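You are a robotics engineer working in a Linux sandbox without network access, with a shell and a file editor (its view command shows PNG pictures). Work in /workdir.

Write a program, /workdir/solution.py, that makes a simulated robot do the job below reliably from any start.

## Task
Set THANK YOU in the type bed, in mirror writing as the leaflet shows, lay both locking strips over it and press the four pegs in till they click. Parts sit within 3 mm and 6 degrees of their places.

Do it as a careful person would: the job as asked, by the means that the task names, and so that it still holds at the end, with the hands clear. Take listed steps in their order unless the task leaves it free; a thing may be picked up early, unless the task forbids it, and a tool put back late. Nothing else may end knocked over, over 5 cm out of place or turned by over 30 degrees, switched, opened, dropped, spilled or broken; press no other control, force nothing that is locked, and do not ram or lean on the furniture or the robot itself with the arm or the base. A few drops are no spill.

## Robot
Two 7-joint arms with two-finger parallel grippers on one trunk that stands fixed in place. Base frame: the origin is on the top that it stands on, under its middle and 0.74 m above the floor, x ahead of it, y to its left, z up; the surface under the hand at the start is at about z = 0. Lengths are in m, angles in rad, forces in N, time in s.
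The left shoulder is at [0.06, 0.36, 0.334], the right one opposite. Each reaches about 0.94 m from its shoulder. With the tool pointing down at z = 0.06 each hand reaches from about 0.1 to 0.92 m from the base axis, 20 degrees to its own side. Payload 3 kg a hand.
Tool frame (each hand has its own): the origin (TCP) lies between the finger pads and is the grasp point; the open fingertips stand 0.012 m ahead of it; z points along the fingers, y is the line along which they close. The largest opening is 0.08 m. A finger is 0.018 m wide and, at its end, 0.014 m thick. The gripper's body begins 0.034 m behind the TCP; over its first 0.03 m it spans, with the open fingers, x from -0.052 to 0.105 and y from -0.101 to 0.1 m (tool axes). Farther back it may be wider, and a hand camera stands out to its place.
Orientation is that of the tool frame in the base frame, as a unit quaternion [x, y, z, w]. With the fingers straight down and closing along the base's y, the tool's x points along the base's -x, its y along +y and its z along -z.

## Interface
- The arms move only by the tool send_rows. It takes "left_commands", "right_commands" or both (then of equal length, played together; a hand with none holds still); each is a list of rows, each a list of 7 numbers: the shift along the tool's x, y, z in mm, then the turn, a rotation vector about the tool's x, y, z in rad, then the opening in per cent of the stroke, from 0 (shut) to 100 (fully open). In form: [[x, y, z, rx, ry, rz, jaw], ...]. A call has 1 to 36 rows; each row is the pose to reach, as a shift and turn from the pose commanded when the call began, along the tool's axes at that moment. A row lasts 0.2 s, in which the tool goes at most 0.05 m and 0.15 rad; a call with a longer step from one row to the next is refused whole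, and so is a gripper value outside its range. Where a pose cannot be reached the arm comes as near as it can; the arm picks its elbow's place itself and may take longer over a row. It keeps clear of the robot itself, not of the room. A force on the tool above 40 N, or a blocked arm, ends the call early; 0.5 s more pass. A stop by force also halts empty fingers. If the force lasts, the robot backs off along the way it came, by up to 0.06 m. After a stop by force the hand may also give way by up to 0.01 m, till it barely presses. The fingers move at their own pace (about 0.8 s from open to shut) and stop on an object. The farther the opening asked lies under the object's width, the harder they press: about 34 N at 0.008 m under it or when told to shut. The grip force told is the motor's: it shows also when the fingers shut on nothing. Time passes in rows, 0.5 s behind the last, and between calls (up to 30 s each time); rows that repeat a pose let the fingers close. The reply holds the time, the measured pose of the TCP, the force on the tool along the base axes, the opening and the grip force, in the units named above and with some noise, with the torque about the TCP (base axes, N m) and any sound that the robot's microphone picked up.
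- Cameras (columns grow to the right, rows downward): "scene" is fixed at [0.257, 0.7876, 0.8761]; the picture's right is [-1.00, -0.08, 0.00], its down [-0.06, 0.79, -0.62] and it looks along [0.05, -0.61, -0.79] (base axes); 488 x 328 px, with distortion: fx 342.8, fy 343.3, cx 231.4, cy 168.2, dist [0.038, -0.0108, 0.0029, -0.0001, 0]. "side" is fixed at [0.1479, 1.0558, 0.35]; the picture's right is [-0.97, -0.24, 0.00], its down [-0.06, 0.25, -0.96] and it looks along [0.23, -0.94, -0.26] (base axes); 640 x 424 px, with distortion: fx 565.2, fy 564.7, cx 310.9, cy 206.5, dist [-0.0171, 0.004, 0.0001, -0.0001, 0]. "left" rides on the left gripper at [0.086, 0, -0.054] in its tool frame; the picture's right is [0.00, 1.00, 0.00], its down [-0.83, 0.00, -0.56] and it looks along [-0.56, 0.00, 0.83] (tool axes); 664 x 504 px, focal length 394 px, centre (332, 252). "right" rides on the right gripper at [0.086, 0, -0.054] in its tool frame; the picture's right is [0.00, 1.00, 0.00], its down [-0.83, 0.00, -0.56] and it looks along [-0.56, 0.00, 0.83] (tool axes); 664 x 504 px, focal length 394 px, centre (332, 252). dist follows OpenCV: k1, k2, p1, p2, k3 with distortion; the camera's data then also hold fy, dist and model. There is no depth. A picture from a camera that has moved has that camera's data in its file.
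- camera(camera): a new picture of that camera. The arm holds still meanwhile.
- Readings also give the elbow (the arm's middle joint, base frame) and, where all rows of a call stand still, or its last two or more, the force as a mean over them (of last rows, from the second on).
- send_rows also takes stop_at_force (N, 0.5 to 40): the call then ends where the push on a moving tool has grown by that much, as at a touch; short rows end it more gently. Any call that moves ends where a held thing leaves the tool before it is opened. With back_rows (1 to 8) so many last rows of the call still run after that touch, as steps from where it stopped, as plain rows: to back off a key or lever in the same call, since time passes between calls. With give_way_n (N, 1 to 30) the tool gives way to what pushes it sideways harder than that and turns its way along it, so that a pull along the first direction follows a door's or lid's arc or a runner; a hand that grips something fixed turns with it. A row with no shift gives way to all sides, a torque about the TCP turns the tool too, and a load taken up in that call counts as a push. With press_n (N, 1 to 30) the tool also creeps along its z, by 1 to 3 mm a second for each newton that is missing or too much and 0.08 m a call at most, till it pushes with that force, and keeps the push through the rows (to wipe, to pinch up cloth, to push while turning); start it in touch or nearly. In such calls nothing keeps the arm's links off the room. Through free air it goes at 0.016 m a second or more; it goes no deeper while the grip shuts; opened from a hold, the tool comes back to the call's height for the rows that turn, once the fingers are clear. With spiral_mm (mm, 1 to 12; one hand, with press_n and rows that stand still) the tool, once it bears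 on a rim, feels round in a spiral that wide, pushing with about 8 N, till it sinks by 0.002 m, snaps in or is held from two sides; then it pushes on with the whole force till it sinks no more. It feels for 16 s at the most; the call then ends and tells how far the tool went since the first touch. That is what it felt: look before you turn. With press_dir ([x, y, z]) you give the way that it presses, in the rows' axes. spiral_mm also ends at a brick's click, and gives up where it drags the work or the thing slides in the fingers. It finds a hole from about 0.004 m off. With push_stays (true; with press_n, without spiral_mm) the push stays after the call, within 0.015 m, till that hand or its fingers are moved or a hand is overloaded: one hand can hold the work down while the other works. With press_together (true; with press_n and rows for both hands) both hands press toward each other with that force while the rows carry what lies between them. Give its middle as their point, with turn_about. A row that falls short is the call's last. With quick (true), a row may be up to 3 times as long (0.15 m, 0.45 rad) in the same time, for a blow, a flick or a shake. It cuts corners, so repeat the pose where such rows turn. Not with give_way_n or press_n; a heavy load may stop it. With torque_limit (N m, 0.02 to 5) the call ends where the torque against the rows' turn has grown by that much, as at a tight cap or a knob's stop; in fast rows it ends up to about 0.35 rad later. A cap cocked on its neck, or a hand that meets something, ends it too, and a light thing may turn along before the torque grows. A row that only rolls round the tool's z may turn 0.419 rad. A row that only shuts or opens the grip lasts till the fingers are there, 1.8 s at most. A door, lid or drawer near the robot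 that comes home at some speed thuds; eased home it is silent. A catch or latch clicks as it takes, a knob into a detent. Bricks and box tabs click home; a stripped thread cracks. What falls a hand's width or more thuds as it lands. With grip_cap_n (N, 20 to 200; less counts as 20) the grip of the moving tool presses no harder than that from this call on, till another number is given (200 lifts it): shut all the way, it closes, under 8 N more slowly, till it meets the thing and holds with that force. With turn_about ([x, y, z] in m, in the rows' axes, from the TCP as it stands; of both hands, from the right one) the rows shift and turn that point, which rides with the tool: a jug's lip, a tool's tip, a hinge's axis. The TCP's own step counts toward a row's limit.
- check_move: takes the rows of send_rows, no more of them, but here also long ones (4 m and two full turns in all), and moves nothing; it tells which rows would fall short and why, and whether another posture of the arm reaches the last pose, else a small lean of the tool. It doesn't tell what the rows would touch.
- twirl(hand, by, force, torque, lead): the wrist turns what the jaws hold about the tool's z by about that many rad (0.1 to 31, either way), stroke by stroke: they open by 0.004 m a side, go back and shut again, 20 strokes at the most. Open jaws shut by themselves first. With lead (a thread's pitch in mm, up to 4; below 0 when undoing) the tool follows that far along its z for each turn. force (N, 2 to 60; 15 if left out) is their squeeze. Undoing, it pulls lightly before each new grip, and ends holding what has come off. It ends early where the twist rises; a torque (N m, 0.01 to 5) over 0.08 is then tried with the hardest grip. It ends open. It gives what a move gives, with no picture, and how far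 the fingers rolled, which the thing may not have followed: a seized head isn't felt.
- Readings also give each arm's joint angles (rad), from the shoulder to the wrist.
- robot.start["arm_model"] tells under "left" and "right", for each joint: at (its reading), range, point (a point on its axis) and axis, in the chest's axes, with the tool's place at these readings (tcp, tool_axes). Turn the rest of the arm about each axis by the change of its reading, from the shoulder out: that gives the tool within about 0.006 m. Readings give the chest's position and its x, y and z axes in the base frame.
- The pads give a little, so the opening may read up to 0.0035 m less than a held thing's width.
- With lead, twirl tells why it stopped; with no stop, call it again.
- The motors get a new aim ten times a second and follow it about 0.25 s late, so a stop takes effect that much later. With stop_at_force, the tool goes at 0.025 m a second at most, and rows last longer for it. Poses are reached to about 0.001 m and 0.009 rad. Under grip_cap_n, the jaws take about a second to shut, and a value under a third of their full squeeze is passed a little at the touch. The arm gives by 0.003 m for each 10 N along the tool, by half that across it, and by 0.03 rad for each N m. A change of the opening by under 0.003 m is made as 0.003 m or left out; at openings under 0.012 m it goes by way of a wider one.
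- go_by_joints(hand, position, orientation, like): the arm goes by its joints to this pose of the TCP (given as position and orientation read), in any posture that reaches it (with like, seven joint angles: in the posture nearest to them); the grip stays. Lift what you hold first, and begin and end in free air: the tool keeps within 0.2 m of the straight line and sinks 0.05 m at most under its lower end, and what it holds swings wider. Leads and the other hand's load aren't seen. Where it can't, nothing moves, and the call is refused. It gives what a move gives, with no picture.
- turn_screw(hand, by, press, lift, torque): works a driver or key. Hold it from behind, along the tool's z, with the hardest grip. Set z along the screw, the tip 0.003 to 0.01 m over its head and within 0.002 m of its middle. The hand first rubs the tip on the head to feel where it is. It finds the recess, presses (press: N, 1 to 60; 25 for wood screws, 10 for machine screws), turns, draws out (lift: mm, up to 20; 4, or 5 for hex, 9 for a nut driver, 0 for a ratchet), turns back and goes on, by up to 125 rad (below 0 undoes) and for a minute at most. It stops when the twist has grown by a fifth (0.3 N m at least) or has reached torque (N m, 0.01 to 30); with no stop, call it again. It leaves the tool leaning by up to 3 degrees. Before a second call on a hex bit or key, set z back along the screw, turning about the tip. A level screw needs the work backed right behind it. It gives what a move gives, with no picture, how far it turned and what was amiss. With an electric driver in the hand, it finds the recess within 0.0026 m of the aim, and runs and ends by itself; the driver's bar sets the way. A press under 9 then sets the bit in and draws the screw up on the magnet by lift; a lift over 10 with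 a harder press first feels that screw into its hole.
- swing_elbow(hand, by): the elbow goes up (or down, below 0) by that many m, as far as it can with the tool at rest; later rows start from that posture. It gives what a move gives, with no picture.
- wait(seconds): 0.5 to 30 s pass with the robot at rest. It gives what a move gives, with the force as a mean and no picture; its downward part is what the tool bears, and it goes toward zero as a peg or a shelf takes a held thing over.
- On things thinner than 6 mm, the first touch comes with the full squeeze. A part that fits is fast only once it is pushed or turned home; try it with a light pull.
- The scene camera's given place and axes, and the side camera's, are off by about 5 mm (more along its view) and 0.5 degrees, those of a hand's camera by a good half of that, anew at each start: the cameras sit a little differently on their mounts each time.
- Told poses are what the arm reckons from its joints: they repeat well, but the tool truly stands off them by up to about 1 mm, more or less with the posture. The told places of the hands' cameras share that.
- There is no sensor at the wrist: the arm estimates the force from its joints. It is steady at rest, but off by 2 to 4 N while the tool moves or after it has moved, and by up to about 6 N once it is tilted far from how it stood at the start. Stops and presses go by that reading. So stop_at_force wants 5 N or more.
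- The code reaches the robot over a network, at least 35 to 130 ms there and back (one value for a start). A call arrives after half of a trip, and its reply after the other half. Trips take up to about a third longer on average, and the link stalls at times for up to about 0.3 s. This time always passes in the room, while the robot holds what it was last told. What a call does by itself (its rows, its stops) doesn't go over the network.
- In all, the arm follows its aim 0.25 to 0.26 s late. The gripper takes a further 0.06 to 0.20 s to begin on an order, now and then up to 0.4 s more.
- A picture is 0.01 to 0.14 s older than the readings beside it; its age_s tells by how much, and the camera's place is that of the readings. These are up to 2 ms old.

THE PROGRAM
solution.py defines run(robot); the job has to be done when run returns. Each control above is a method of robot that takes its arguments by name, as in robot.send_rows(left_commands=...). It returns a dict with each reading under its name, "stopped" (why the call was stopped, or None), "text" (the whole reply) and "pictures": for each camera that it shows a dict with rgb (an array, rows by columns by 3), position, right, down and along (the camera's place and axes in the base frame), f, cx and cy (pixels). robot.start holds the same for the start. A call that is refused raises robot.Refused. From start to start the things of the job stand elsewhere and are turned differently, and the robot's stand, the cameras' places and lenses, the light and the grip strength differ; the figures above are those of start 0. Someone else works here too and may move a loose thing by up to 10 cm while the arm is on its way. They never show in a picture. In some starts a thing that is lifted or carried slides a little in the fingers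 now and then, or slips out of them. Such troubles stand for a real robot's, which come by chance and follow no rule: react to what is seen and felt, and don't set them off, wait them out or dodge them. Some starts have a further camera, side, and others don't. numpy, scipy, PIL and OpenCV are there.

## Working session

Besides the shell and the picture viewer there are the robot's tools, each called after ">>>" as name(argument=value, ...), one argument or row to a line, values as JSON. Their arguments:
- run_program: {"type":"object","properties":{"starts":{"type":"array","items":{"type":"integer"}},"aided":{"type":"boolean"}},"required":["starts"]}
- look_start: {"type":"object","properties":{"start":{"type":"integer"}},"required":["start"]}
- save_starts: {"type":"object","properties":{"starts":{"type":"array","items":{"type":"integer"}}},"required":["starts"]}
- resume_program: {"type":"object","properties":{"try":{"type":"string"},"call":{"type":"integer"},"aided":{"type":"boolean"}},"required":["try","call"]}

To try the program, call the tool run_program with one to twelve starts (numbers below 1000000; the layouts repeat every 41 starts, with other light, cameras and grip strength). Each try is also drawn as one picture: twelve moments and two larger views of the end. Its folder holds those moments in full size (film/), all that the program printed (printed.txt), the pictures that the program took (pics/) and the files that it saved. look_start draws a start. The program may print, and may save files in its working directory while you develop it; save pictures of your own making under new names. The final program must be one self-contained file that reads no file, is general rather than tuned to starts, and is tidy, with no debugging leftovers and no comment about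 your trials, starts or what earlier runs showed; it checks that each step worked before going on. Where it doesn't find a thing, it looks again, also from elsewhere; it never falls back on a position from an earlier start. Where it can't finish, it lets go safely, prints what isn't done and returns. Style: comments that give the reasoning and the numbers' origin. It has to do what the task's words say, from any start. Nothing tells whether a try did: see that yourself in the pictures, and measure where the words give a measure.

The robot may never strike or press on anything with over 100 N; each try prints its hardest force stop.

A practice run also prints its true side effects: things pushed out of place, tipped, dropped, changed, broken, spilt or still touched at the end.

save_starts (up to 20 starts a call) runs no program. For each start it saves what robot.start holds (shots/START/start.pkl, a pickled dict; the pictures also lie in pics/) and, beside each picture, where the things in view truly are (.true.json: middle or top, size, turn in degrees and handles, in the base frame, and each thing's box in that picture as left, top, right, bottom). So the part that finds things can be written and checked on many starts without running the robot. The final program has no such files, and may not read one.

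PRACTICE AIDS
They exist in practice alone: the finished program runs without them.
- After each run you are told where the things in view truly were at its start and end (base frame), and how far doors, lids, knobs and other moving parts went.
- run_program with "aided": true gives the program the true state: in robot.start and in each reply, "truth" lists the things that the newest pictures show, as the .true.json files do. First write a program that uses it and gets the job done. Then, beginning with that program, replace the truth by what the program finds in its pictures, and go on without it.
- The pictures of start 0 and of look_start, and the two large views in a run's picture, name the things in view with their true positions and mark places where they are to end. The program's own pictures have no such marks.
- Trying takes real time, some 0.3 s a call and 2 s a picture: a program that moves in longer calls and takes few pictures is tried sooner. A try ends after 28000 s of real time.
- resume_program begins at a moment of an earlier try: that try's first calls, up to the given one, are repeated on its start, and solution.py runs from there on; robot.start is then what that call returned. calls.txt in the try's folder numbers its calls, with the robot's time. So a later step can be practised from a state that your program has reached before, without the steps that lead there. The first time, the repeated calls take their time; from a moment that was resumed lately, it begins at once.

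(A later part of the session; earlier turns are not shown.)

```bash
cd /workdir; sed -n 1,330p src/p3_vision.py
```

```text
# ---------------------------------------------------------------- what the things look like

def hues(rgb):
    """Log ratios red/green and green/blue: they hardly change with light and shade.
    The added 12 keeps the grain of dark pixels down."""
    logs = np.log(rgb + 12)
    return logs[..., 0] - logs[..., 1], logs[..., 1] - logs[..., 2]


# How much of each colour a pair of hues has. Wood lies between (0.1, 0.15) and (0.5, 0.6),
# letters near (1.1, 0.15), pink (0.55, -0.1), green (-0.9, 0.1), brass (0.4, 1.2), grey (0, 0).
COLOURS = {"red": (1, -0.75), "pink": (1, -1.4), "green": (-1, 0), "brass": (0, 1),
           "wood": (0.7, 0.7), "grey": (-0.7, -0.7)}


def colour(rgb, name):
    if name == "dark":
        return -np.log(rgb.mean(-1) + 12)
    (first, second), weights = hues(rgb), COLOURS[name]
    return weights[0] * first + weights[1] * second


def coloured(rgb, name):
    """The pixels that have a part's colour."""
    amount = colour(rgb, name)
    if name == "brass":   # warm light takes the wood close to brass, so compare with the wood
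        mask = amount > np.median(amount[amount > min(0.15, amount.mean())]) + 0.25
    elif name == "pink":
        mask = (amount > 0.25) & (hues(rgb)[1] < 0.08)
    else:
        mask = amount > {"red": 0.27, "green": 0.35}[name]
    return cv2.morphologyEx(mask.astype(np.uint8), cv2.MORPH_CLOSE, np.ones((3, 3))) > 0


# A shape is a union of convex pieces (arrays of corners) that stands out by one colour.
Shape = namedtuple("Shape", "colour pieces")


def corners_of(box):
    return apply(box.pose, list(itertools.product(*np.outer(box.half + box.pad, (-1, 1)))))


def arc(angles, middle, height):
    return [(np.cos(a), middle + height * np.sin(a)) for a in np.radians(angles)]


# Middle lines of the mirrored letters, in half widths and half heights. E and L are spares.
LETTER_HALF, STROKE_RADIUS = np.array([6.7 * MM, 8.7 * MM]), 1.55 * MM
STROKES = {
    "T": [[(-1, 1), (1, 1)], [(0, 1), (0, -1)]],
    "H": [[(-1, -1), (-1, 1)], [(1, -1), (1, 1)], [(-1, 0), (1, 0)]],
    "A": [[(-1, -1), (0, 1), (1, -1)], [(-0.7, -0.42), (0.7, -0.42)]],
    "N": [[(-1, 1), (-1, -1), (1, 1), (1, -1)]],
    "K": [[(1, -1), (1, 1)], [(1, -0.15), (-0.9, 1)], [(0.3, 0.2), (-1, -1)]],
    "Y": [[(-1, 1), (0, 0), (1, 1)], [(0, 0), (0, -1)]],
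    "O": [arc(range(0, 361, 30), 0, 1)],
    "U": [[(-1, 1), *arc(range(180, 361, 30), -0.3, 0.7), (1, 1)]],
    "E": [[(-0.85, 1), (1, 1), (1, -1), (-0.85, -1)], [(1, 0), (-0.47, 0)]],
    "L": [[(0.9, 1), (0.9, -1), (-0.8, -1)]],
}
HALF_TURN_ALIKE = ("H", "N", "O", "long", "short")


def letter_shape(letter):
    return Shape("red", [np.vstack([disc(STROKE_RADIUS, (BODY[2], BLOCK_TOP), *LETTER_HALF * end, 12)
                                    for end in ends])
                         for line in STROKES[letter] for ends in zip(line, line[1:])])


def strip_shape(row):
    """Two rails, a bar between each two windows, and two end plates with round corners.
    Only the top face: the walls lie in the shade."""
    heights, end, corner = [STRIP_THICK], STRIP_LENGTH[row] / 2, 4 * MM
    middles, rail = [x for x, _ in pocket_places(row)], (STRIP_WIDTH - WINDOW[1]) / 2
    pieces = [slab((PITCH - WINDOW[0], STRIP_WIDTH - MM), heights, x + PITCH / 2)
              for x in middles[:-1]]
    for sign in (-1, 1):
        pieces.append(slab((2 * middles[-1] + PITCH, rail), heights, 0,
                           sign * (STRIP_WIDTH - rail) / 2))
        pieces.append(np.vstack(
            [slab((0, STRIP_WIDTH), heights, sign * (middles[-1] + WINDOW[0] / 2))]
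            + [disc(corner, heights, sign * (end - corner), y * (STRIP_WIDTH / 2 - corner), 12)
               for y in (-1, 1)]))
    return Shape("green" if row == "long" else "pink", pieces)


BEVEL = 1.3 * MM
SHAPES = {name: letter_shape(name) for name in STROKES} | {row: strip_shape(row) for row in ROW_Y}
SHAPES["peg"] = Shape("brass", [
    np.vstack([disc(HEAD_RADIUS, (0, PEG_HALF - BEVEL)), disc(HEAD_RADIUS - BEVEL, [PEG_HALF])]),
    np.vstack([disc(SHANK_RADIUS, (MM, BEVEL - PEG_HALF)),
               disc(SHANK_RADIUS - BEVEL, [-PEG_HALF])])])
PEG_HEAD = Shape("brass", SHAPES["peg"].pieces[:1])
BLOCK_WOOD = Shape("wood", [   # the foot has a 2 mm chamfer that leads it into its pocket
    np.vstack([slab(FOOT, (2 * MM, FOOT[2])), slab(np.array(FOOT) - 4 * MM, [0])]),
    np.vstack([slab(BODY, (MM, BODY[2] - BEVEL)), slab(np.array(BODY) - 2 * BEVEL, [BODY[2]])])])
BED_SHAPES = [Shape("dark", [slab(POCKET_SIZE, [BED_TOP], *place[:2, 3])
                             for place in LETTER_PLACE.values()]),
              Shape("brass", [disc(SOCKET_RADII[1], (BED_TOP, SOCKET_TOP), *place[:2, 3])
                              for place in PEG_PLACES])]
LEAFLET_SHAPE = Shape("grey", [apply(turn("x", -LEAFLET_LEAN),
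                                     slab((LEAFLET_WIDTH, 0), (0.002, 0.3)))])


# ---------------------------------------------------------------- pictures

class View:
    """A picture from a hand's camera."""

    def __init__(self, picture, arm):
        self.rgb = cv2.GaussianBlur(picture["rgb"].astype(np.float32), (0, 0), 0.7)
        self.arm, self.tool, self.fingers = arm, arm.pose, arm.fingers()
        self.links = np.vstack([arm.spheres()[:7], arm.other.spheres()])   # what may be in the way
        self.focal = picture["f"]
        self.centre = np.array([picture["cx"], picture["cy"]]) - 0.5   # as an array index
        self.told = shift(*picture["position"])
        axes = np.array([picture["right"], picture["down"], picture["along"]]).T
        self.told[:3, :3] = Rotation.from_matrix(axes).as_matrix()

    @property
    def pose(self):
        return self.told @ self.arm.mount

    def pixels(self, local):
        """Where points given in the camera's frame appear."""
        return self.focal * local[..., :2] / np.maximum(local[..., 2:], 1e-3) + self.centre

    def project(self, points):
        return self.pixels(apply(inverse(self.pose), points))

    def ground(self, pixels, height):
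        """The points at this height that these pixels show; far off, above the horizon."""
        pose, offsets = self.pose, (np.atleast_2d(pixels) - self.centre) / self.focal
        rays = np.c_[offsets, np.ones(len(offsets))] @ pose[:3, :3].T
        return pose[:3, 3] + rays * (height - pose[2, 3]) / np.minimum(rays[:, 2:], -0.05)

    def distance(self, point):
        return np.linalg.norm(point - self.pose[:3, 3])

    def sample(self, image, pixels):
        return cv2.remap(image, pixels.astype(np.float32), None, cv2.INTER_LINEAR,
                         borderMode=cv2.BORDER_REPLICATE)

    def paint(self, pieces, grow=0):
        """A mask of convex pieces given in the base frame."""
        mask = np.zeros(self.rgb.shape[:2], np.uint8)
        for piece in pieces:
            hull = cv2.convexHull(np.clip(self.project(piece), -1e4, 1e4).astype(np.float32))
            cv2.fillConvexPoly(mask, np.round(hull * 16).astype(np.int32), 1, shift=4)
        return cv2.dilate(mask, np.ones((2 * grow + 1,) * 2, np.uint8)) > 0

    @cached_property
    def hidden(self):
        """The fingers and the picture's rim."""
        mask = self.paint(self.fingers, grow=5)
        mask[:4] = mask[-4:] = mask[:, :4] = mask[:, -4:] = True
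        return mask

    def clear(self, pixels, hidden=None):
        """Which of these pixels are in the picture and not covered."""
        hidden = self.hidden if hidden is None else hidden
        index = np.clip(np.round(pixels), 0, np.array(hidden.shape[::-1]) - 1).astype(int)
        return ~hidden[index[..., 1], index[..., 0]]

    def shows(self, spots, table):
        """On which of these spots of the table a part would be in plain view."""
        eye = self.pose[:3, 3]
        corners = spots[:, None] + slab((0.04, 0.04), (0, BLOCK_TOP))
        distances = np.linalg.norm(eye - spots, axis=1)
        return (self.clear(self.project(corners)).all(1) & (distances < min(0.5, 1.5 * eye[2]))
                & Obstacles(table.tall_solids(), self.links).let_see(eye, spots + [0, 0, 0.01]))

    def blobs(self, mask, height, areas):
        """Patches of the mask whose area, if they lie at this height, is in the given range:
        their pixels and the points that those show."""
        count, labels, stats, middles = cv2.connectedComponentsWithStats(
            (mask & ~self.hidden).astype(np.uint8))
        for label in np.flatnonzero(stats[1:, cv2.CC_STAT_AREA] >= 8) + 1:
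            distance = self.distance(self.ground(middles[label], height)[0])
            # A pixel near the picture's rim takes in a smaller angle.
            pixel_area = self.focal / np.linalg.norm([*middles[label] - self.centre, self.focal]) ** 3
            if areas[0] < stats[label, cv2.CC_STAT_AREA] * pixel_area * distance ** 2 < areas[1]:
                left, top, width, rows = stats[label, :4]
                pixels = np.argwhere(labels[top:top + rows, left:left + width] == label)
                pixels = pixels[:, ::-1] + [left, top]
                yield pixels, self.ground(pixels, height)


# ---------------------------------------------------------------- fitting outlines

def outline(view, pieces, pose):
    """Points of a shape that lie on its outline in the picture, and the outward directions
    there. The pose is the shape's in the camera's frame."""
    points, normals, owners, sides = [], [], [], []
    for number, piece in enumerate(pieces):
        local = apply(pose, piece)
        if local[:, 2].min() < 0.02:
            continue
        pixels = view.pixels(local)
        ring = cv2.convexHull(pixels.astype(np.float32), returnPoints=False)[:, 0]
        following = np.roll(ring, -1)
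        runs = pixels[following] - pixels[ring]
        lengths = np.linalg.norm(runs, axis=1) + 1e-9
        outward = runs[:, ::-1] * [1, -1] / lengths[:, None]
        ends = np.cumsum(lengths)
        marks = np.arange(0.5, ends[-1], np.clip(ends[-1] / 40, 2, 7))
        side = np.searchsorted(ends, marks)
        share = 1 - (ends[side] - marks) / lengths[side]
        points.append(piece[ring[side]] + share[:, None] * (piece[following] - piece[ring])[side])
        normals.append(outward[side])
        owners.append(np.full(len(side), number))
        sides.append((number, outward, (outward * pixels[ring]).sum(1)))
    if not points:
        return np.zeros((0, 3)), np.zeros((0, 2))
    points, normals, owners = np.vstack(points), np.vstack(normals), np.concatenate(owners)
    beside = view.pixels(apply(pose, points)) + 1.5 * normals
    keep = np.ones(len(points), bool)
    for number, outward, levels in sides:
        keep &= (owners == number) | ((beside @ outward.T - levels).max(1) > 0)
    return points[keep], normals[keep]


def find_edges(view, shape, pose, reach, hidden):
    """Look across the outline, up to `reach` pixels each way, for where the colour ends.
    Returns the points, their directions, the edges' pixels and whether each was found."""
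    points, normals = outline(view, shape.pieces, pose)
    pixels = view.pixels(apply(pose, points))
    visible = view.clear(pixels, hidden)
    points, normals, pixels = points[visible], normals[visible], pixels[visible]
    if not len(points):
        return points, normals, pixels, np.zeros(0, bool)
    steps = np.arange(-reach - 3, reach + 3.1, 0.5)
    profiles = view.sample(view.rgb, pixels[:, None] + steps[:, None] * normals[:, None])
    amounts = colour(profiles, shape.colour)
    if shape.colour in ("green", "pink"):   # a strip's walls differ from its top by shade alone
        amounts *= profiles.mean(2) / 130
    drops = -2 * gaussian_filter1d(amounts, 1.6, axis=1, order=1)
    peaks = (drops >= np.roll(drops, 1, 1)) & (drops >= np.roll(drops, -1, 1))
    best = (drops * peaks * (abs(steps) <= reach) * np.exp(-0.5 * (steps / reach) ** 2)).argmax(1)
    each = np.arange(len(points))
    found = (drops[each, best] > 0.025) & (abs(steps[best]) <= reach)
    # Log colours put a blurred edge too far to the dark side; plain values place it fairly.
    slopes = gaussian_filter1d(profiles, 1.6, axis=1, order=1)
    strength = (slopes * slopes[each, best][:, None]).sum(2)
    best = (strength * (abs(steps - steps[best, None]) <= 1)).argmax(1).clip(1, len(steps) - 2)
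    before, at, after = (strength[each, best + k] for k in (-1, 0, 1))
    fraction = (0.5 * (before - after) / np.minimum(before - 2 * at + after, -1e-9)).clip(-1, 1)
    return points, normals, pixels + (steps[best] + 0.5 * fraction)[:, None] * normals, found


# agreement: the share of the visible outline that lies on an edge; seen: its length in points.
Fit = namedtuple("Fit", "pose agreement seen")


def adjust(views, shapes, placing, spread, reach, covering=()):
    """Least squares for the numbers that placing(numbers, view) turns into the thing's pose in
    the camera's frame. They start at 0 and are expected within `spread`. The search narrows
    from `reach` (m) down to 2 pixels. Returns the numbers, the agreement and the points seen."""
    spread = np.asarray(spread, float)
    free, numbers = np.flatnonzero(spread), np.zeros(len(spread))
    hidden = [view.hidden | view.paint(covering, 3) if len(covering) else view.hidden
              for view in views]
    for share in (1, 0.6, 0.3, 0.15, 0):
        edges = []
        for view, mask in zip(views, hidden):
            pose = placing(numbers, view)
            per_metre = view.focal / np.linalg.norm(pose[:3, 3])
            width = max(2.0, round(share * reach * per_metre))
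            parts = zip(*(find_edges(view, shape, pose, width, mask) for shape in shapes))
            edges.append((view, *map(np.concatenate, parts), width, per_metre))
        found = np.concatenate([edge[4] for edge in edges])
        widths, scales = (np.concatenate([np.full(len(edge[4]), edge[k]) for edge in edges])
                          for k in (5, 6))
        if found.sum() < 8:
            return numbers, 0.0, len(found)

        def misses(numbers):
            return np.concatenate([
                ((view.pixels(apply(placing(numbers, view), points)) - pixels) * normals).sum(1)
                for view, points, normals, pixels, *_ in edges])

        miss = misses(numbers)
        slopes = np.array([(misses(numbers + 1e-5 * np.eye(len(spread))[k]) - miss) / 1e-5
                           for k in free]).T
        step = np.zeros(len(free))
        for _ in range(5):
            # Neighbouring points err alike, so each counts as if it were off by 1.5 pixels.
            weights = found / (1 + ((miss + slopes @ step) / (0.3 * widths)) ** 2) / 1.5 ** 2
            step = -np.linalg.solve(slopes.T * weights @ slopes + np.diag(spread[free] ** -2.0),
                                    slopes.T * weights @ miss + numbers[free] / spread[free] ** 2)
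        numbers[free] += step
    close = abs(misses(numbers)) < np.maximum(1.0, 0.35 * MM * scales)
    return numbers, (found & close).mean(), len(found)


ON_TABLE = (0.01, 0.01, 0, 0, 0, 0.3)


def fit(views, shapes, pose, spread=ON_TABLE, reach=3 * MM, axes=None, covering=()):
    """Refine a pose. Its shifts and turns count along the given axes, or the base's."""
    frame = np.eye(4) if axes is None else axes.copy()
    frame[:3, 3] = pose[:3, 3]
    rest = inverse(frame) @ pose
    cameras = {view: inverse(view.pose) @ frame for view in views}
    twist, agreement, seen = adjust(
        views, shapes, lambda twist, view: cameras[view] @ from_twist(twist) @ rest,
        spread, reach, covering)
    return Fit(frame @ from_twist(twist) @ rest, agreement, seen)


def best_fit(fits):
    return max(fits, key=lambda fit: fit.agreement, default=Fit(None, 0.0, 0))


def fit_bed_near(view, bed):
    """The rows of pockets have many false fits, so several starts are tried."""
    starts = ((0, 0), (-0.01, 0), (0.01, 0), (0, -0.01), (0, 0.01))
    return best_fit(fit([view], BED_SHAPES, bed @ shift(x, y), reach=8 * MM) for x, y in starts)


def fit_mount(arm, views, bed):
    """The camera's mount (off by some 3 mm and 0.3 degrees) and the bed's pose, together."""
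    def placing(numbers, view):
        return (inverse(view.told @ arm.mount @ from_twist(numbers[:6]))
                @ bed @ from_twist(numbers[6:]))

    def misses(numbers):
        return np.concatenate([numbers / spread] + [
```

```bash
cd /workdir; sed -n 330,620p src/p3_vision.py
```

```text
        return np.concatenate([numbers / spread] + [
            (view.pixels(apply(placing(numbers, view), sockets)) - seen).ravel() / 2
            for view, seen in sightings])

    # First so that the bed lies where each picture alone has it, then edge by edge.
    spread = np.array([4 * MM] * 3 + [0.008] * 3 + [0.01, 0.01, 0.3 * MM, 0.001, 0.001, 0.05])
    sockets = np.array([place[:3, 3] for place in PEG_PLACES])
    sightings = [(view, view.project(apply(fit_bed_near(view, bed).pose, sockets)))
                 for view in views]
    rough = least_squares(misses, np.zeros(12), x_scale=spread, loss="soft_l1").x
    fine, agreement, seen = adjust(views, BED_SHAPES, lambda more, view: placing(rough + more, view),
                                   spread, 3 * MM)
    arm.mount = arm.mount @ from_twist((rough + fine)[:6])
    return Fit(bed @ from_twist((rough + fine)[6:]), agreement, seen)


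# ---------------------------------------------------------------- finding things

def rectangle(points):
    """Pose (x along the long side) and size of the smallest rectangle round these points."""
    (x, y), size, angle = cv2.minAreaRect((points[:, :2] / MM).astype(np.float32))
    return flat(x * MM, y * MM, (angle + 90 * (size[1] > size[0])) * DEG), np.sort(size)[::-1] * MM


def find_bed(view):
    """A grey patch of the bed's size that has its pockets and sockets."""
    grey = (colour(view.rgb, "wood") < 0.1) & (colour(view.rgb, "green") < 0.35)
    grey &= view.rgb.mean(2) < 190
    grey = cv2.morphologyEx(grey.astype(np.uint8), cv2.MORPH_OPEN, np.ones((3, 3))) > 0
    fits = []
    for _, points in view.blobs(grey, BED_TOP, (0.008, 0.045)):
        pose, size = rectangle(points)
        if (abs(size - BED_SIZE) < 0.045).all():
            fits += [fit_bed_near(view, pose @ turn("z", half)) for half in (0, np.pi)]
    return best_fit(fit for fit in fits if fit.seen > 200)


def find_leaflet(views, bed):
    """The leaflet stands beyond the bed and faces it: search for pale paper on wood."""
    along = np.linspace(-0.195, 0.195, 14)
    rim = [(x, 0, 0.009, x, -0.012, 0) for x in along]
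    rim += [(s * 0.203, 0, z, s * 0.225, 0, z) for s in (-1, 1) for z in (0.02, 0.04, 0.06)]
    lean = turn("x", -LEAFLET_LEAN)
    pairs = np.stack([apply(lean, np.array(rim)[:, :3]), np.array(rim)[:, 3:]], axis=1)
    pairs[len(along):, 1] = apply(lean, pairs[len(along):, 1])
    poses = np.array([bed @ flat(x, y, yaw * DEG) for x in np.arange(-0.25, 0.251, 0.01)
                      for y in np.arange(0.14, 0.4, 0.006) for yaw in range(-12, 13, 2)])
    points = np.einsum("nij,pj->npi", poses[:, :3, :3], pairs.reshape(-1, 3)) + poses[:, None, :3, 3]
    scores = np.zeros(len(poses))
    for view in views:
        pixels = view.project(points)
        wood = view.sample(colour(view.rgb, "wood").clip(0.1, 0.3), pixels).reshape(len(poses), -1, 2)
        visible = view.clear(pixels).reshape(len(poses), -1, 2).all(2)
        scores += ((wood[..., 1] - wood[..., 0]) * visible).sum(1)
    return fit(views, [LEAFLET_SHAPE], poses[scores.argmax()], reach=8 * MM)


def find_rack(views):
    """Four dark holes in wood, 40 mm apart, in a row."""
    for view in views:
        light = view.rgb.mean(2)
        around = cv2.medianBlur(view.rgb.astype(np.uint8), 31).astype(np.float32)
        dark = (light < 0.5 * around.mean(2)) & (colour(around, "wood") > 0.15)
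        holes = np.array([points.mean(0)[:2] for _, points
                          in view.blobs(dark, RACK_SIZE[2], (20 * MM ** 2, 110 * MM ** 2))])
        for a, b in itertools.combinations(holes, 2):
            if (abs(np.linalg.norm(b - a) - 120 * MM) < 4 * MM
                    and cdist([a + (b - a) / 3, b + (a - b) / 3], holes).min(1).max() < 3 * MM):
                return flat(*(a + b) / 2, np.arctan2(*(b - a)[::-1]))
    return None


PATCH = np.stack(np.meshgrid(*[np.arange(-16, 16.1, 0.8) * MM] * 2), axis=-1)


def unit_rows(rows):
    rows = rows - rows.mean(-1, keepdims=True)
    return rows / (np.linalg.norm(rows, axis=-1, keepdims=True) + 1e-9)


@cache
def letter_templates():
    """Each letter at every 6 degrees on PATCH, centred on its ink: letters, the blocks' poses
    on the patch, and the pictures as unit rows."""
    letters, poses, rows, grid = [], [], [], PATCH.reshape(-1, 2)
    for letter, lines in STROKES.items():
        ink = np.vstack([np.linspace(a, b, 24) for line in lines for a, b in zip(line, line[1:])])
        ink = ink * LETTER_HALF
        middle = grid[cdist(grid, ink).min(1) < STROKE_RADIUS].mean(0)
        for yaw in np.arange(0, 360, 6) * DEG:
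            pose = turn("z", yaw) @ shift(*-middle)
            inked = ink @ pose[:2, :2].T + pose[:2, 3]
            letters.append(letter)
            poses.append(pose)
            rows.append((0.5 + (STROKE_RADIUS - cdist(grid, inked).min(1)) / (2 * MM)).clip(0, 1))
    return letters, poses, unit_rows(np.array(rows))


Sighting = namedtuple("Sighting", "name pose agreement distance")


def sight_blocks(view):
    red = colour(view.rgb, "red")
    letters, poses, templates = letter_templates()
    height = BLOCK_TOP - MM
    for _, points in view.blobs(coloured(view.rgb, "red"), height, (35 * MM ** 2, 330 * MM ** 2)):
        middle = points.mean(0)
        if np.linalg.norm(points - middle, axis=1).max() > 19 * MM:
            continue
        patch = view.project(middle + np.dstack([PATCH, 0 * PATCH[..., 0]]))
        likeness = templates @ unit_rows(view.sample(red.clip(0.05, 0.7), patch).ravel())
        ranked = np.argsort(-likeness)
        rivals = [next(k for k in ranked if letters[k] == letter)
                  for letter in list(dict.fromkeys(letters[k] for k in ranked[:40]))[:2]]
        fits = [(letters[k], fit([view], [SHAPES[letters[k]]], shift(*middle[:2]) @ poses[k],
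                                 reach=1.5 * MM), likeness[k])
                for k in rivals if likeness[k] > max(0.55, likeness.max() - 0.08)]
        if fits:
            letter, found, _ = max(fits, key=lambda each: each[1].agreement + each[2])
            yield letter, found


def sight_strips(view):
    for row in ROW_Y:
        mask = coloured(view.rgb, SHAPES[row].colour)
        for _, points in view.blobs(mask, STRIP_THICK, (0.0012, 0.008)):
            pose, size = rectangle(points)
            missing = STRIP_LENGTH[row] - size[0]
            if -0.018 < missing < 0.45 * STRIP_LENGTH[row] and abs(size[1] - STRIP_WIDTH) < 0.018:
                # One end may be hidden or out of the picture.
                yield row, best_fit(fit([view], [SHAPES[row]], pose @ shift(x), reach=4 * MM)
                                    for x in (0, -missing / 2, missing / 2))


def sight_pegs(view):
    """A peg lies on its head's rim with its axis level, or stands on either end."""
    rests = [flat(0, 0, yaw * DEG, HEAD_RADIUS) @ turn("y", np.pi / 2) for yaw in range(0, 360, 15)]
    rests += [shift(z=PEG_HALF) @ turn("x", over) for over in (0, np.pi)]
    # The peg's outline has its middle 3.5 mm inside the head.
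    middles = [apply(rest, (0, 0, 3.5 * MM)) for rest in rests]
    for pixels, _ in view.blobs(coloured(view.rgb, "brass"), HEAD_RADIUS, (90 * MM ** 2, 520 * MM ** 2)):
        poses = [shift(*view.ground(pixels.mean(0), middle[2])[0] - middle) @ rest
                 for rest, middle in zip(rests, middles)]

        def overlap(pose):
            hulls = [cv2.convexHull(view.project(apply(pose, piece)).astype(np.float32))
                     for piece in SHAPES["peg"].pieces]
            corner = pixels.min(0) - 20
            drawn = np.zeros((np.ptp(pixels, axis=0) + 41)[::-1], np.uint8)
            for hull in hulls:
                cv2.fillConvexPoly(drawn, np.round(hull - corner).astype(np.int32), 1)
            shared = drawn[tuple((pixels - corner).T[::-1])].sum()
            return shared / (drawn.sum() + len(pixels) - shared)

        yield "peg", best_fit(fit([view], [SHAPES["peg"]], pose, reach=2.5 * MM)
                              for pose in sorted(poses, key=overlap)[-2:])


def in_plain_view(view, name, pose):
    """A part that is cut off may pass for another. Half of a strip is enough, though."""
    points = apply(pose, np.vstack(SHAPES[name].pieces))
    return view.clear(view.project(points)).mean() > (0.45 if name in ROW_Y else 0.97)


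def sight_parts(view, table):
    """The loose parts that a picture shows resting on the table. Prints on the leaflet and the
    wall are told by the line of sight, and so is what is in the bed."""
    tall, sightings = Obstacles(table.tall_solids()), []
    # True fits agree along some three quarters of the outline or more, less for shiny pegs.
    for finder, least in ((sight_blocks, 0.75), (sight_strips, 0.7), (sight_pegs, 0.6)):
        for name, found in finder(view):
            place = found.pose[:3, 3] + [0, 0, BLOCK_TOP * (name in STROKES)]
            over_bed = apply(inverse(table.bed), view.ground(view.project(place), place[2] + 0.012))
            if (found.agreement > least and view.distance(place) < 0.52
                    and tall.let_see(view.pose[:3, 3], place) and in_plain_view(view, name, found.pose)
                    and (abs(over_bed[0, :2]) > np.array(BED_SIZE) / 2).any()):
                sightings.append(Sighting(name, found.pose, found.agreement, view.distance(place)))
    return sightings


# ---------------------------------------------------------------- finding a fallen part

def stray_colour(view, name, table):
    """Two masks: the part's colour where no known thing accounts for it, and what can't be
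    judged because a known thing of a like colour is in the way."""
    like = {"peg": ["peg"], "long": []}.get(name, [*STROKES, "short"])
    pieces = [apply(part.pose, piece) for part in table.parts if part.name in like
              for piece in SHAPES[part.name].pieces]
    pieces.append(corners_of(leaflet_solids(table.leaflet)[0]))
    if name == "peg":
        pieces += [apply(table.bed, piece) for piece in BED_SHAPES[1].pieces]
    in_front = [piece for piece in pieces if apply(inverse(view.pose), piece)[:, 2].min() > 0.01]
    masked = view.hidden | view.paint(in_front, grow=5)
    return coloured(view.rgb, SHAPES[name].colour) & ~masked, masked


def stray_spots(view, name, table):
    """Pixels at the middles of patches that could be this part, the largest patch first."""
    tall, least = Obstacles(table.tall_solids()), {"peg": 70, "long": 900, "short": 600}.get(name, 8)
    patches = view.blobs(stray_colour(view, name, table)[0], 0.02, (least * MM ** 2, 0.008))
    return [pixels.mean(0) for pixels, points in sorted(patches, key=lambda each: -len(each[0]))
            if view.distance(points.mean(0)) < 0.6 and tall.let_see(view.pose[:3, 3], points.mean(0))]


def search_pose(views, name, spot, table):
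    """The pose of a part that may lie any way up and on anything, from pictures taken all round
    it. The first picture has it at the pixel `spot`."""
    random, shape = np.random.default_rng(0), SHAPES[name]
    sizes = np.array([np.linalg.norm(np.ptp(piece, axis=0)) for piece in shape.pieces])
    chosen = random.choice(len(sizes), 120, p=sizes / sizes.sum())
    cloud = np.array([random.dirichlet((1, 1)) @ random.choice(shape.pieces[k], 2) for k in chosen])
    span = np.linalg.norm(cloud - cloud.mean(0), axis=1).max()
    masks = [stray_colour(view, name, table) for view in views]

    def near(view, mask, point, radius):
        pixels = np.argwhere(mask)[:, ::-1]
        reach = radius * view.focal / view.distance(point)
        return pixels[np.linalg.norm(pixels - view.project(point), axis=1) < reach]

    # Its height is where the other pictures have most of the colour.
    middle = max((views[0].ground(spot, height)[0] for height in np.arange(0, 0.08, 0.003)),
                 key=lambda point: sum(len(near(view, mask, point, 0.8 * span))
                                       for view, (mask, _) in zip(views, masks)))
    evidence = []
    for view, (mask, masked) in zip(views, masks):
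        pixels = near(view, mask, middle, 1.7 * span)
        to_colour = cv2.distanceTransform((~mask).astype(np.uint8), cv2.DIST_L2, 3)
        evidence.append((view, to_colour * ~masked, len(pixels),
                         random.choice(pixels, 30) if len(pixels) else pixels))
    solid_points = Part(name, None).points()

    def misfit(poses):
        """How far the shape is from the colour and the colour from the shape, in m."""
        points = cloud @ poses[:, :3, :3].transpose(0, 2, 1) + poses[:, None, :3, 3]
        lowest = (poses[:, 2, :3] @ solid_points.T).min(1) + poses[:, 2, 3]
        total = np.maximum(-3 * MM - lowest, 0)
        for view, to_colour, count, samples in evidence:
            scale, pixels = view.distance(middle) / view.focal, view.project(points)
            shown = np.ones(pixels.shape[:2], bool)
            if name in STROKES:   # seen from behind, the body hides most of its letter
                eye = ((view.pose[:3, 3] - poses[:, None, :3, 3]) @ poses[:, :3, :3])
                share = (cloud[:, 2] - BODY[2]) / np.maximum(cloud[:, 2] - eye[..., 2], 1e-6)
                crossing = cloud[:, :2] + share[..., None] * (eye[..., :2] - cloud[:, :2])
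                shown = (abs(crossing) > np.array(BODY[:2]) / 2 - BEVEL / 2).any(-1)
            limit = span / 3
            total += (np.minimum(view.sample(to_colour, pixels) * scale, limit) * shown).mean(1)
            if count:
                pixels = np.where(shown[..., None], pixels, 1e4).astype(np.float32)
                squares = ((pixels ** 2).sum(2)[..., None] - 2 * pixels @ samples.T.astype(np.float32)
                           ).min(1) + (samples ** 2).sum(1)
                total += (np.minimum(np.sqrt(abs(squares)) * scale, limit).mean(1)
                          * min(1.0, count * scale ** 2 / (0.8 * span ** 2)))
        return total

    def placed(turns, middles):
        poses = np.tile(np.eye(4), (len(middles), 1, 1))
        poses[:, :3, :3] = turns.as_matrix()
        poses[:, :3, 3] = middles - turns.apply(cloud.mean(0))
        return poses

    # 4000 attitudes are some 15 degrees apart; the best are then improved by ever smaller jolts.
    poses = placed(Rotation.from_quat(random.normal(size=(4000, 4))), np.tile(middle, (4000, 1)))
    costs = np.concatenate([misfit(some) for some in np.split(poses, 8)])
    results = []
    for pose in poses[np.argsort(costs)[:16]]:
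        for jolt in 0.8 ** np.arange(12):
            steps = jolt * random.normal(size=(40, 6)) * (np.arange(40) > 0)[:, None]
            tries = placed(Rotation.from_rotvec(0.2 * steps[:, :3]) * Rotation.from_matrix(pose[:3, :3]),
                           apply(pose, cloud.mean(0)) + span / 5 * steps[:, 3:])
            costs = misfit(tries)
            pose = tries[costs.argmin()]
        results.append((costs.min(), pose))
    results.sort(key=lambda result: result[0])
    fits = []
    for cost, pose in results:
        facing = [view for view in views if name not in STROKES
                  or pose[:3, 2] @ (view.pose[:3, 3] - middle) > 0.15 * view.distance(middle)]
        if facing and cost < 1.3 * results[0][0]:
            fits.append(fit(facing, [shape], pose, (3 * MM,) * 3 + (0.15,) * 3, 2.5 * MM))
    return best_fit(fits)
```

```bash
cd /workdir; cat dev/tail_save.py; echo ------; cat dev/tail_log.py; echo ------; cat dev/feas.py; echo ------; cat dev/lib.py; echo -----; cat dev/sum.py; echo ----; cat dev/truth.py; cat dev/lg.sh
```

```text
import pickle, time, sys
_look = Arm.look
_count = [0]
TAG = ['']
def look(self):
    r = self.job.robot.camera(camera=self.side)
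    P = dict(r["pictures"][self.side]); P['read'] = {k: v for k, v in self.job.reply.items() if k not in ('pictures', 'truth', 'text', 'arm_model')}
    P['truth'] = r.get('truth'); P['cam'] = self.side; P['tag'] = TAG[0]; P['mount'] = self.mount.copy()
    P['held'] = self.held and (self.held.name, self.in_hand); P['bed'] = self.bed
    self.job.truth = r.get('truth')
    _count[0] += 1
    pickle.dump(P, open('v%03d.pkl' % _count[0], 'wb'))
    v = View(r["pictures"][self.side], self); v.number = _count[0]
    return v
Arm.look = look
------
import functools, traceback
np.set_printoptions(precision=1, suppress=True, linewidth=200)
_log = open('log.txt', 'w', buffering=1); _depth = [0]; _calls = [0]; _J = [None]
def _fmt(a):
    if isinstance(a, np.ndarray) and a.shape == (4, 4):
        return f"<{a[:3, 3] * 1000} {np.degrees(Rotation.from_matrix(a[:3, :3]).as_euler('ZXY'))}>"
    if isinstance(a, Part): return f"{a.name}{_fmt(a.pose)}"
    if isinstance(a, Arm): return a.side
    if isinstance(a, View): return f"view{a.number}"
    if isinstance(a, Fit): return f"Fit({_fmt(a.pose)} {a.agreement:.2f} {a.seen})"
    if isinstance(a, Grasp): return f"Grasp({a.hold} w{a.width * 1000:.0f} {_fmt(a.tool)})"
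    if isinstance(a, list) and a and isinstance(a[0], tuple): return f'[{len(a)} steps]'
    if isinstance(a, (list, tuple)): return '(' + ', '.join(_fmt(x) for x in a[:5]) + ')'
    if isinstance(a, np.ndarray) and a.size > 6: return 'array'
    if isinstance(a, float): return f"{a:.4g}"
    if isinstance(a, (Job, Planner)): return ''
    return str(a)
def L(*a): print('  ' * _depth[0] + ' '.join(map(_fmt, a)), file=_log)
def _snap(job):
    T = job.table; P = T.parts
    pickle.dump(dict(parts=[(p.name, p.pose, p.seen_from, p.placed) for p in P], bed=T.bed, leaflet=T.leaflet, rack=T.rack,
        arms=[(a.mount, a.bed, P.index(a.held) if a.held else None, a.grasp and tuple(a.grasp), a.in_hand, a.opening) for a in job.arms]), open(f'state{_calls[0]}.pkl', 'wb'))
def _restore(job, S):
    T = job.table; T.bed, T.leaflet, T.rack = S['bed'], S['leaflet'], S['rack']
    for n, pose, d, pl in S['parts']: T.parts.append(Part(n, pose, d)); T.parts[-1].placed = pl
    for a, (a.mount, a.bed, h, g, a.in_hand, a.opening) in zip(job.arms, S['arms']):
        a.held = None if h is None else T.parts[h]; a.grasp = g and Grasp(*g)
def _trace(cls, name):
    f = getattr(cls, name)
    @functools.wraps(f)
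    def g(*a, **k):
        if cls is Job and name in ('bring', 'search', 'pick', 'set_part', 'hand_over', 'put_down', 'inspect'): _snap(a[0])
        L(f'#{_calls[0]}', name, *a); _depth[0] += 1; TAG[0] = name; t = time.time()
        try:
            r = f(*a, **k)
            if r is not None: L('->', r, f'{time.time() - t:.1f}s' if cls is Planner else '')
            return r
        except BaseException as e:
            L('!!', type(e).__name__, e); raise
        finally: _depth[0] -= 1
    setattr(cls, name, g)
for _n in [n for n in vars(Job) if not n.startswith('_') and n not in ('call', 'note', 'look_at', 'do', 'first_look', 'measure_bed', 'measure_held', 'do_step', 'approach')]: _trace(Job, _n)
for _n in ('picking', 'resting', 'meeting'): _trace(Planner, _n)
for _n in ('park', 'grip'): _trace(Arm, _n)
_fit = fit
def fit(views, shapes, pose, *a, **k):
    r = _fit(views, shapes, pose, *a, **k)
    if sys._getframe(1).f_code.co_name in vars(Job):
        L('fit', views, shapes[0].colour, 'moved', (r.pose[:3, 3] - pose[:3, 3]) * 1000, np.degrees(to_twist(inverse(pose) @ r.pose)[3:]), f'{r.agreement:.2f}', r.seen)
    return r
_mh = Job.measure_held
def _measure_held(self, arm, view, **k):
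    r = _mh(self, arm, view, **k); L('   in hand off grasp', to_twist(arm.in_hand @ arm.grasp.tool) * [1e3, 1e3, 1e3, 57.3, 57.3, 57.3]); return r
Job.measure_held = _measure_held
_sp = search_pose
def search_pose(views, name, spot, table):
    t = time.time(); r = _sp(views, name, spot, table); L('search_pose', [v.number for v in views][:5], name, spot, r if r.pose is not None else None, f'{time.time() - t:.1f}s')
    pickle.dump(([v.number for v in views], name, spot, table.bed, table.leaflet, [(p.name, p.pose) for p in table.parts]), open(f'search{views[0].number}_{views[-1].number}.pkl', 'wb')); return r
class _Spy:
    def __init__(s, r): s._r = r
    def __getattr__(s, n):
        v = getattr(s._r, n)
        if n in ('start', 'Refused'): return v
        def g(**k):
            _calls[0] += 1
            r = v(**k)
            side = 'left' if 'left_commands' in k or k.get('hand') == 'left' else 'right'
            opts = {a: b for a, b in k.items() if a in ('press_n', 'spiral_mm', 'stop_at_force')}
            odd = {a[-11:]: b for a, b in r.items() if any(w in a for w in ('sound', 'heard', 'first touch', 'microphone'))}
            if n == 'check_move':
                if 'every row is in reach' not in r['text']: L(f'#{_calls[0]} check', side, len(k[side + '_commands']), r['text'].split('(')[-1][:80].replace('\n', ' '))
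            elif n != 'camera' and (opts or r['stopped'] or odd or n != 'send_rows'):
                L(f'#{_calls[0]} t{r["time_s"]}', n, side, opts, np.array(r[side + '_position']) * 1000, 'F', np.array(r[side + '_contact_force']), f"w{r[side + '_grip_width'] * 1000:.1f}", odd or '', (r['stopped'] or '').split('hand): ')[-1][:60])
            return r
        return g
_run = run
_MODEL = None
def run(robot):
    if 'arm_model' not in robot.start: robot.start['arm_model'] = pickle.loads(_MODEL)
    try: _run(_Spy(robot))
    except Exception: traceback.print_exc(file=_log); traceback.print_exc(limit=-2)
    L('END calls', _calls[0])
------
exec(open('dev/lib.py').read()); exec(open('dev/truth.py').read())
B=load('dev/beds.pkl')
B[0]=(flat(0.26,0.15,-np.pi/2),B[0][1])
def setup(s,flip=0):
    job=Job(R0(s)); T=job.table; T.bed,T.leaflet=B[s]
    for a in job.arms: a.bed=T.bed
    for t in things(s):
        n=short(t['name'])
        if n not in SHAPES: continue
        x,y,_=t['centre']; yaw=t['yaw']*DEG
        T.parts.append(Part(n,flat(x,y,yaw+flip*np.pi,0.009)@turn('y',np.pi/2) if n=='peg' else flat(x,y,yaw),0.3))
    return job
class FakeArm(Arm):
    pose=property(lambda s:s.at); width=property(lambda s:s.grasp.width)
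def play(s,flip=0):
    job=setup(s,flip); T=job.table; out=[]
    for a in job.arms: a.__class__=FakeArm
    for name,place in sum(STEPS,[]):
        loose=[p for p in T.parts if p.name==name and not p.placed]
        if not loose: out.append(name+':none'); continue
        part=loose[0]; txt=name[:2]+':'
        try:
            for _ in range(3):
                pl=Planner(job,part,place); arm,g=pl.picking(); tool=part.pose@g.tool
                arm.at=tool; arm.held=part; arm.grasp=g; arm.in_hand=inverse(g.tool)
                txt+=arm.side[0]+{'top':'','skew':'SKEW'}.get(g.hold,g.hold[0].upper())+(f'{tool_angles(tool)[1]/DEG:+.0f}' if abs(tool_angles(tool)[1])>.02 else '')+(f'r{tool_angles(tool)[2]/DEG:+.0f}' if abs(tool_angles(tool)[2])>.02 else '')+'*'*int(pl.cramped(tool))
                if g.hold in OPPOSITE and pl.leads_on(arm,g):
                    giving,g=pl.meeting(arm); arm.held=None; arm=arm.other; arm.held=part; arm.grasp=g; arm.in_hand=inverse(g.tool); arm.at=giving; txt+='>'
                if pl.setting(arm,g) is not None: break
                part.pose=pl.resting(arm); arm.held=None; txt+='~'
            else: raise Setback('loop')
        except Setback as e: txt+=f' !!!{e}!!!'
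        for a in job.arms: a.held=None
        part.pose=T.bed@place; part.placed=True
        if len(txt)>len(name[:2])+2 and txt[3:] not in('lL>','rL>'): out.append(txt)
    return out
if __name__=='__main__':
  for s in map(int,sys.argv[2:]) if len(sys.argv)>2 else range(41):
    t=time.time(); print(s,' '.join(play(s,int(sys.argv[1]))),f'{time.time()-t:.0f}s',flush=True)
------
import glob,pickle,sys,json,time
exec(compile(''.join(open(f).read() for f in sorted(glob.glob('/workdir/src/p*.py'))),'SRC','exec'))
np.set_printoptions(precision=3,suppress=True,linewidth=170)
def load(f): return pickle.load(open(f,'rb'))
class R0:
    def __init__(s,start): s.start=load(f'/workdir/shots/{start%41}/start.pkl')
def views_of(run,start,job=None,sel=None):
    job=job or Job(R0(start)); out=[]
    for f in sorted(glob.glob(run+'/v*.pkl')):
        if sel and int(f[-7:-4]) not in sel: continue
        P=load(f); job.reply=P['read']; v=View(P,job.arms[P['cam']=='right']); v.P=P; v.f=f; out.append(v)
    return job,out
def draw(view,items,scale=1):
    im=cv2.resize(np.ascontiguousarray(view.P['rgb'][...,::-1]),None,fx=scale,fy=scale,interpolation=cv2.INTER_CUBIC)
    h=cv2.resize(view.hidden.astype(np.uint8),None,fx=scale,fy=scale,interpolation=0)
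    cv2.drawContours(im,cv2.findContours(h,cv2.RETR_LIST,cv2.CHAIN_APPROX_NONE)[0],-1,(255,255,0),1)
    for shapes,pose,label in items:
        loc=inverse(view.pose)@pose
        for sh in shapes:
            p,n=outline(view,sh.pieces,loc)
            for u in (view.pixels(apply(loc,p))+0.5)*scale-0.5: cv2.circle(im,tuple(np.round(np.clip(u,-1e4,1e4)).astype(int)),0 if scale<2 else 1,(255,0,0),-1)
        u=np.clip((view.project(pose[:3,3])*scale),-1e4,1e4).astype(int)
        if label: cv2.putText(im,label,(u[0]+10,u[1]+22),0,0.45,(255,0,0),1)
    return im
def sheet(ims,cols,out='pics/m.png'):
    h=max(i.shape[0] for i in ims); w=max(i.shape[1] for i in ims)
    ims=[np.pad(i,((0,h-i.shape[0]),(0,w-i.shape[1]),(0,0))) for i in ims]
    while len(ims)%cols: ims.append(ims[0]*0)
    cv2.imwrite('/workdir/'+out,np.vstack([np.hstack(ims[k:k+cols]) for k in range(0,len(ims),cols)]))
def short(n): return n[7].upper() if 'block' in n else n.split()[0] if 'strip' in n else 'peg' if 'peg' in n else n
def prepared(run,s):
    job,V=views_of(run,s)
    job.table.bed=bed=best_fit(find_bed(v) for v in V[:4]).pose; ag=[]
    for arm in job.arms:
        vs=[v for v in V if v.arm is arm and v.clear(v.project(bed[:3,3])) and v.distance(bed[:3,3])>0.2]
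        if vs: c=fit_mount(arm,vs,bed); ag.append((len(vs),round(float(c.agreement),2))); arm.bed=c.pose
    job.table.leaflet=find_leaflet(V[:2],bed).pose
    return job,V,ag
def compare(v,S):
    """rows: name, status, errors"""
    out=[]; used=set()
    for t in v.P['truth']:
        n=short(t['name'])
        if n not in SHAPES: continue
        c=np.array(t['centre']); top=c+[0,0,0.018*(n in STROKES)]
        mid=lambda s:apply(s.pose,[0,0,0])[:2]
        near=[k for k,s in enumerate(S) if np.linalg.norm(mid(s)-c[:2])<0.015]
        if not near:
            L=t['size'][0]/2 if n in ROW_Y else 0.012; a=t['yaw']*DEG
            pts=[top+L*np.array([np.cos(a),np.sin(a),0])*k+0.013*j*np.array([-np.sin(a),np.cos(a),0]) for k in(-1,0,1) for j in(-1,1)]
            if v.clear(v.project(pts)).all(): out.append((n,'MISS',round(v.distance(c),2),0,0,0,c))
            continue
        s=S[near[0]]; used.add(near[0])
        if n=='peg': z=s.pose[:3,2]; dy=wrap(2*(np.arctan2(z[1],z[0])-t['yaw']*DEG))/2
        else:
            dy=wrap(heading(s.pose)-t['yaw']*DEG)
            if n in HALF_TURN_ALIKE: dy=wrap(2*dy)/2
        out.append((n,'ok' if s.name==n else 'WRONG '+s.name,round(s.distance,2),round(float(s.agreement),2),round(float(np.linalg.norm(mid(s)-c[:2])*1000),1),round(float(dy/DEG),1),c))
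    for k,s in enumerate(S):
        if k not in used: out.append((s.name,'FALSE',round(s.distance,2),round(float(s.agreement),2),0,0,s.pose[:3,3]))
    return out
def saved(run,ks,start=None):
    """views with the mount they had"""
    start=int(run.split('start')[-1]); out=[]
    for k in ks:
        job,(v,)=views_of(run,start,sel=[k]); v.arm.mount=v.P['mount']; v.number=k; out.append(v)
    return out
def crop(v,items,centre,size=0.03,out=300,text=''):
    c=v.project(centre); r=size*v.focal/v.distance(centre); sc=out/(2*r)
    M=np.array([[sc,0,-(c[0]-r)*sc],[0,sc,-(c[1]-r)*sc]])
    im=cv2.warpAffine(np.ascontiguousarray(v.P['rgb'][...,::-1]),M,(out,out),flags=cv2.INTER_CUBIC)
    h=cv2.warpAffine(v.hidden.astype(np.uint8),M,(out,out),flags=0)
    cv2.drawContours(im,cv2.findContours(h,cv2.RETR_LIST,cv2.CHAIN_APPROX_NONE)[0],-1,(255,255,0),1)
    for shapes,pose in items:
        loc=inverse(v.pose)@pose
        for sh in shapes:
            p,n,e,f=find_edges(v,sh,loc,2,v.hidden)
            u=v.pixels(apply(loc,p)); miss=abs(((u-e)*n).sum(1))
            for a,m,ff in zip(u@M[:,:2].T+M[:,2],miss,f): cv2.circle(im,tuple(np.round(a).astype(int)),1,(255,0,0) if ff and m<max(1,0.35e-3*v.focal/v.distance(centre)) else (0,255,255),-1)
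    cv2.putText(im,text,(3,14),0,0.5,(255,255,255),1)
    return im
def restored(run,call,view):
    """job with the state of that call and the readings of that view"""
    job,(v,)=views_of(run,int(run.split('start')[-1]),sel=[view]); S=load(f'{run}/state{call}.pkl')
    T = job.table; T.bed, T.leaflet, T.rack = S['bed'], S['leaflet'], S['rack']
    for n, pose, d, pl in S['parts']: T.parts.append(Part(n, pose, d)); T.parts[-1].placed = pl
    for a, (a.mount, a.bed, h, g, a.in_hand, a.opening) in zip(job.arms, S['arms']):
        a.held = None if h is None else T.parts[h]; a.grasp = g and Grasp(*g)
    return job,v
def tags(run):
    return [(int(f[-7:-4]),P['tag'],P['cam'],P['read']['time_s']) for f in sorted(glob.glob(run+'/v*.pkl')) for P in [load(f)]]
-----
# sum.py runs... : one screen per try: only what was out of the ordinary
import sys,re,glob
for d in sys.argv[1:]:
  for d in sorted(glob.glob(f'/workdir/runs/{d}*')):
    L=open(d+'/log.txt').read().split('\n'); out=[]; cur=''
    calls=open(d+'/calls.txt').read().strip().split('\n')[-1].split()
    print('==',d.split('/')[-1],calls[:2],open(d+'/printed.txt').read().strip()[:300])
    last=''
    for i,l in enumerate(L):
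        t=l.strip(); m=re.match(r'#(\d+) (\w+) +(\w*)',t)
        if m and m[2]=='bring': cur+=f' |{m[3]}#{m[1]}'
        elif m and m[2]=='grip':
            g=re.search(r'Grasp\((\w+) w(\d+) <\[.*?\] \[(.*?)\]',t); cur+=f' {m[3][0]}{"" if g[1]=="top" else g[1][:2]}'
        elif m and m[2] in('put_down','search','press','survey','examine','empty_hands','inspect'): cur+={'put_down':'~'}.get(m[2],' '+m[2].upper()+'#'+m[1])
        elif t.startswith('!!') and t!=last: cur+=f'\n   [{t[3:110]}]'; last=t
        elif t.startswith('-> False'): cur+=' False'
        elif 'heard' in t: cur+=' '+re.search(r"'heard': (.*?)[,}]",t)[1]
        elif ' check ' in t: cur+='x'
        elif 'spiral' in t: cur+='@'
        elif 'Traceback' in t: cur+='\n'+'\n'.join(L[-8:]); break
        elif 'send_rows' in t and re.search(r'w[\d.]+ +\S',t) and 'changed by as much' not in t: cur+='\n   {'+t[:170]+'}'
        if m: last=''
    print(cur)
----
import json,glob,numpy as np
def things(s):
    T={}
    for f in glob.glob(f'/workdir/shots/{s}/pics/*.true.json'):
        for t in json.load(open(f))['things']:
            T[(t['name'],tuple(t.get('centre',t.get('top',[]))))]=t
    return list(T.values())
#!/bin/bash
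grep -vE "fit \(|picking $|-> True|send_rows .*stop_at_force': (8|10)\} .*w[0-9.]*  $" runs/$1/log.txt | cut -c1-${2:-190}
```

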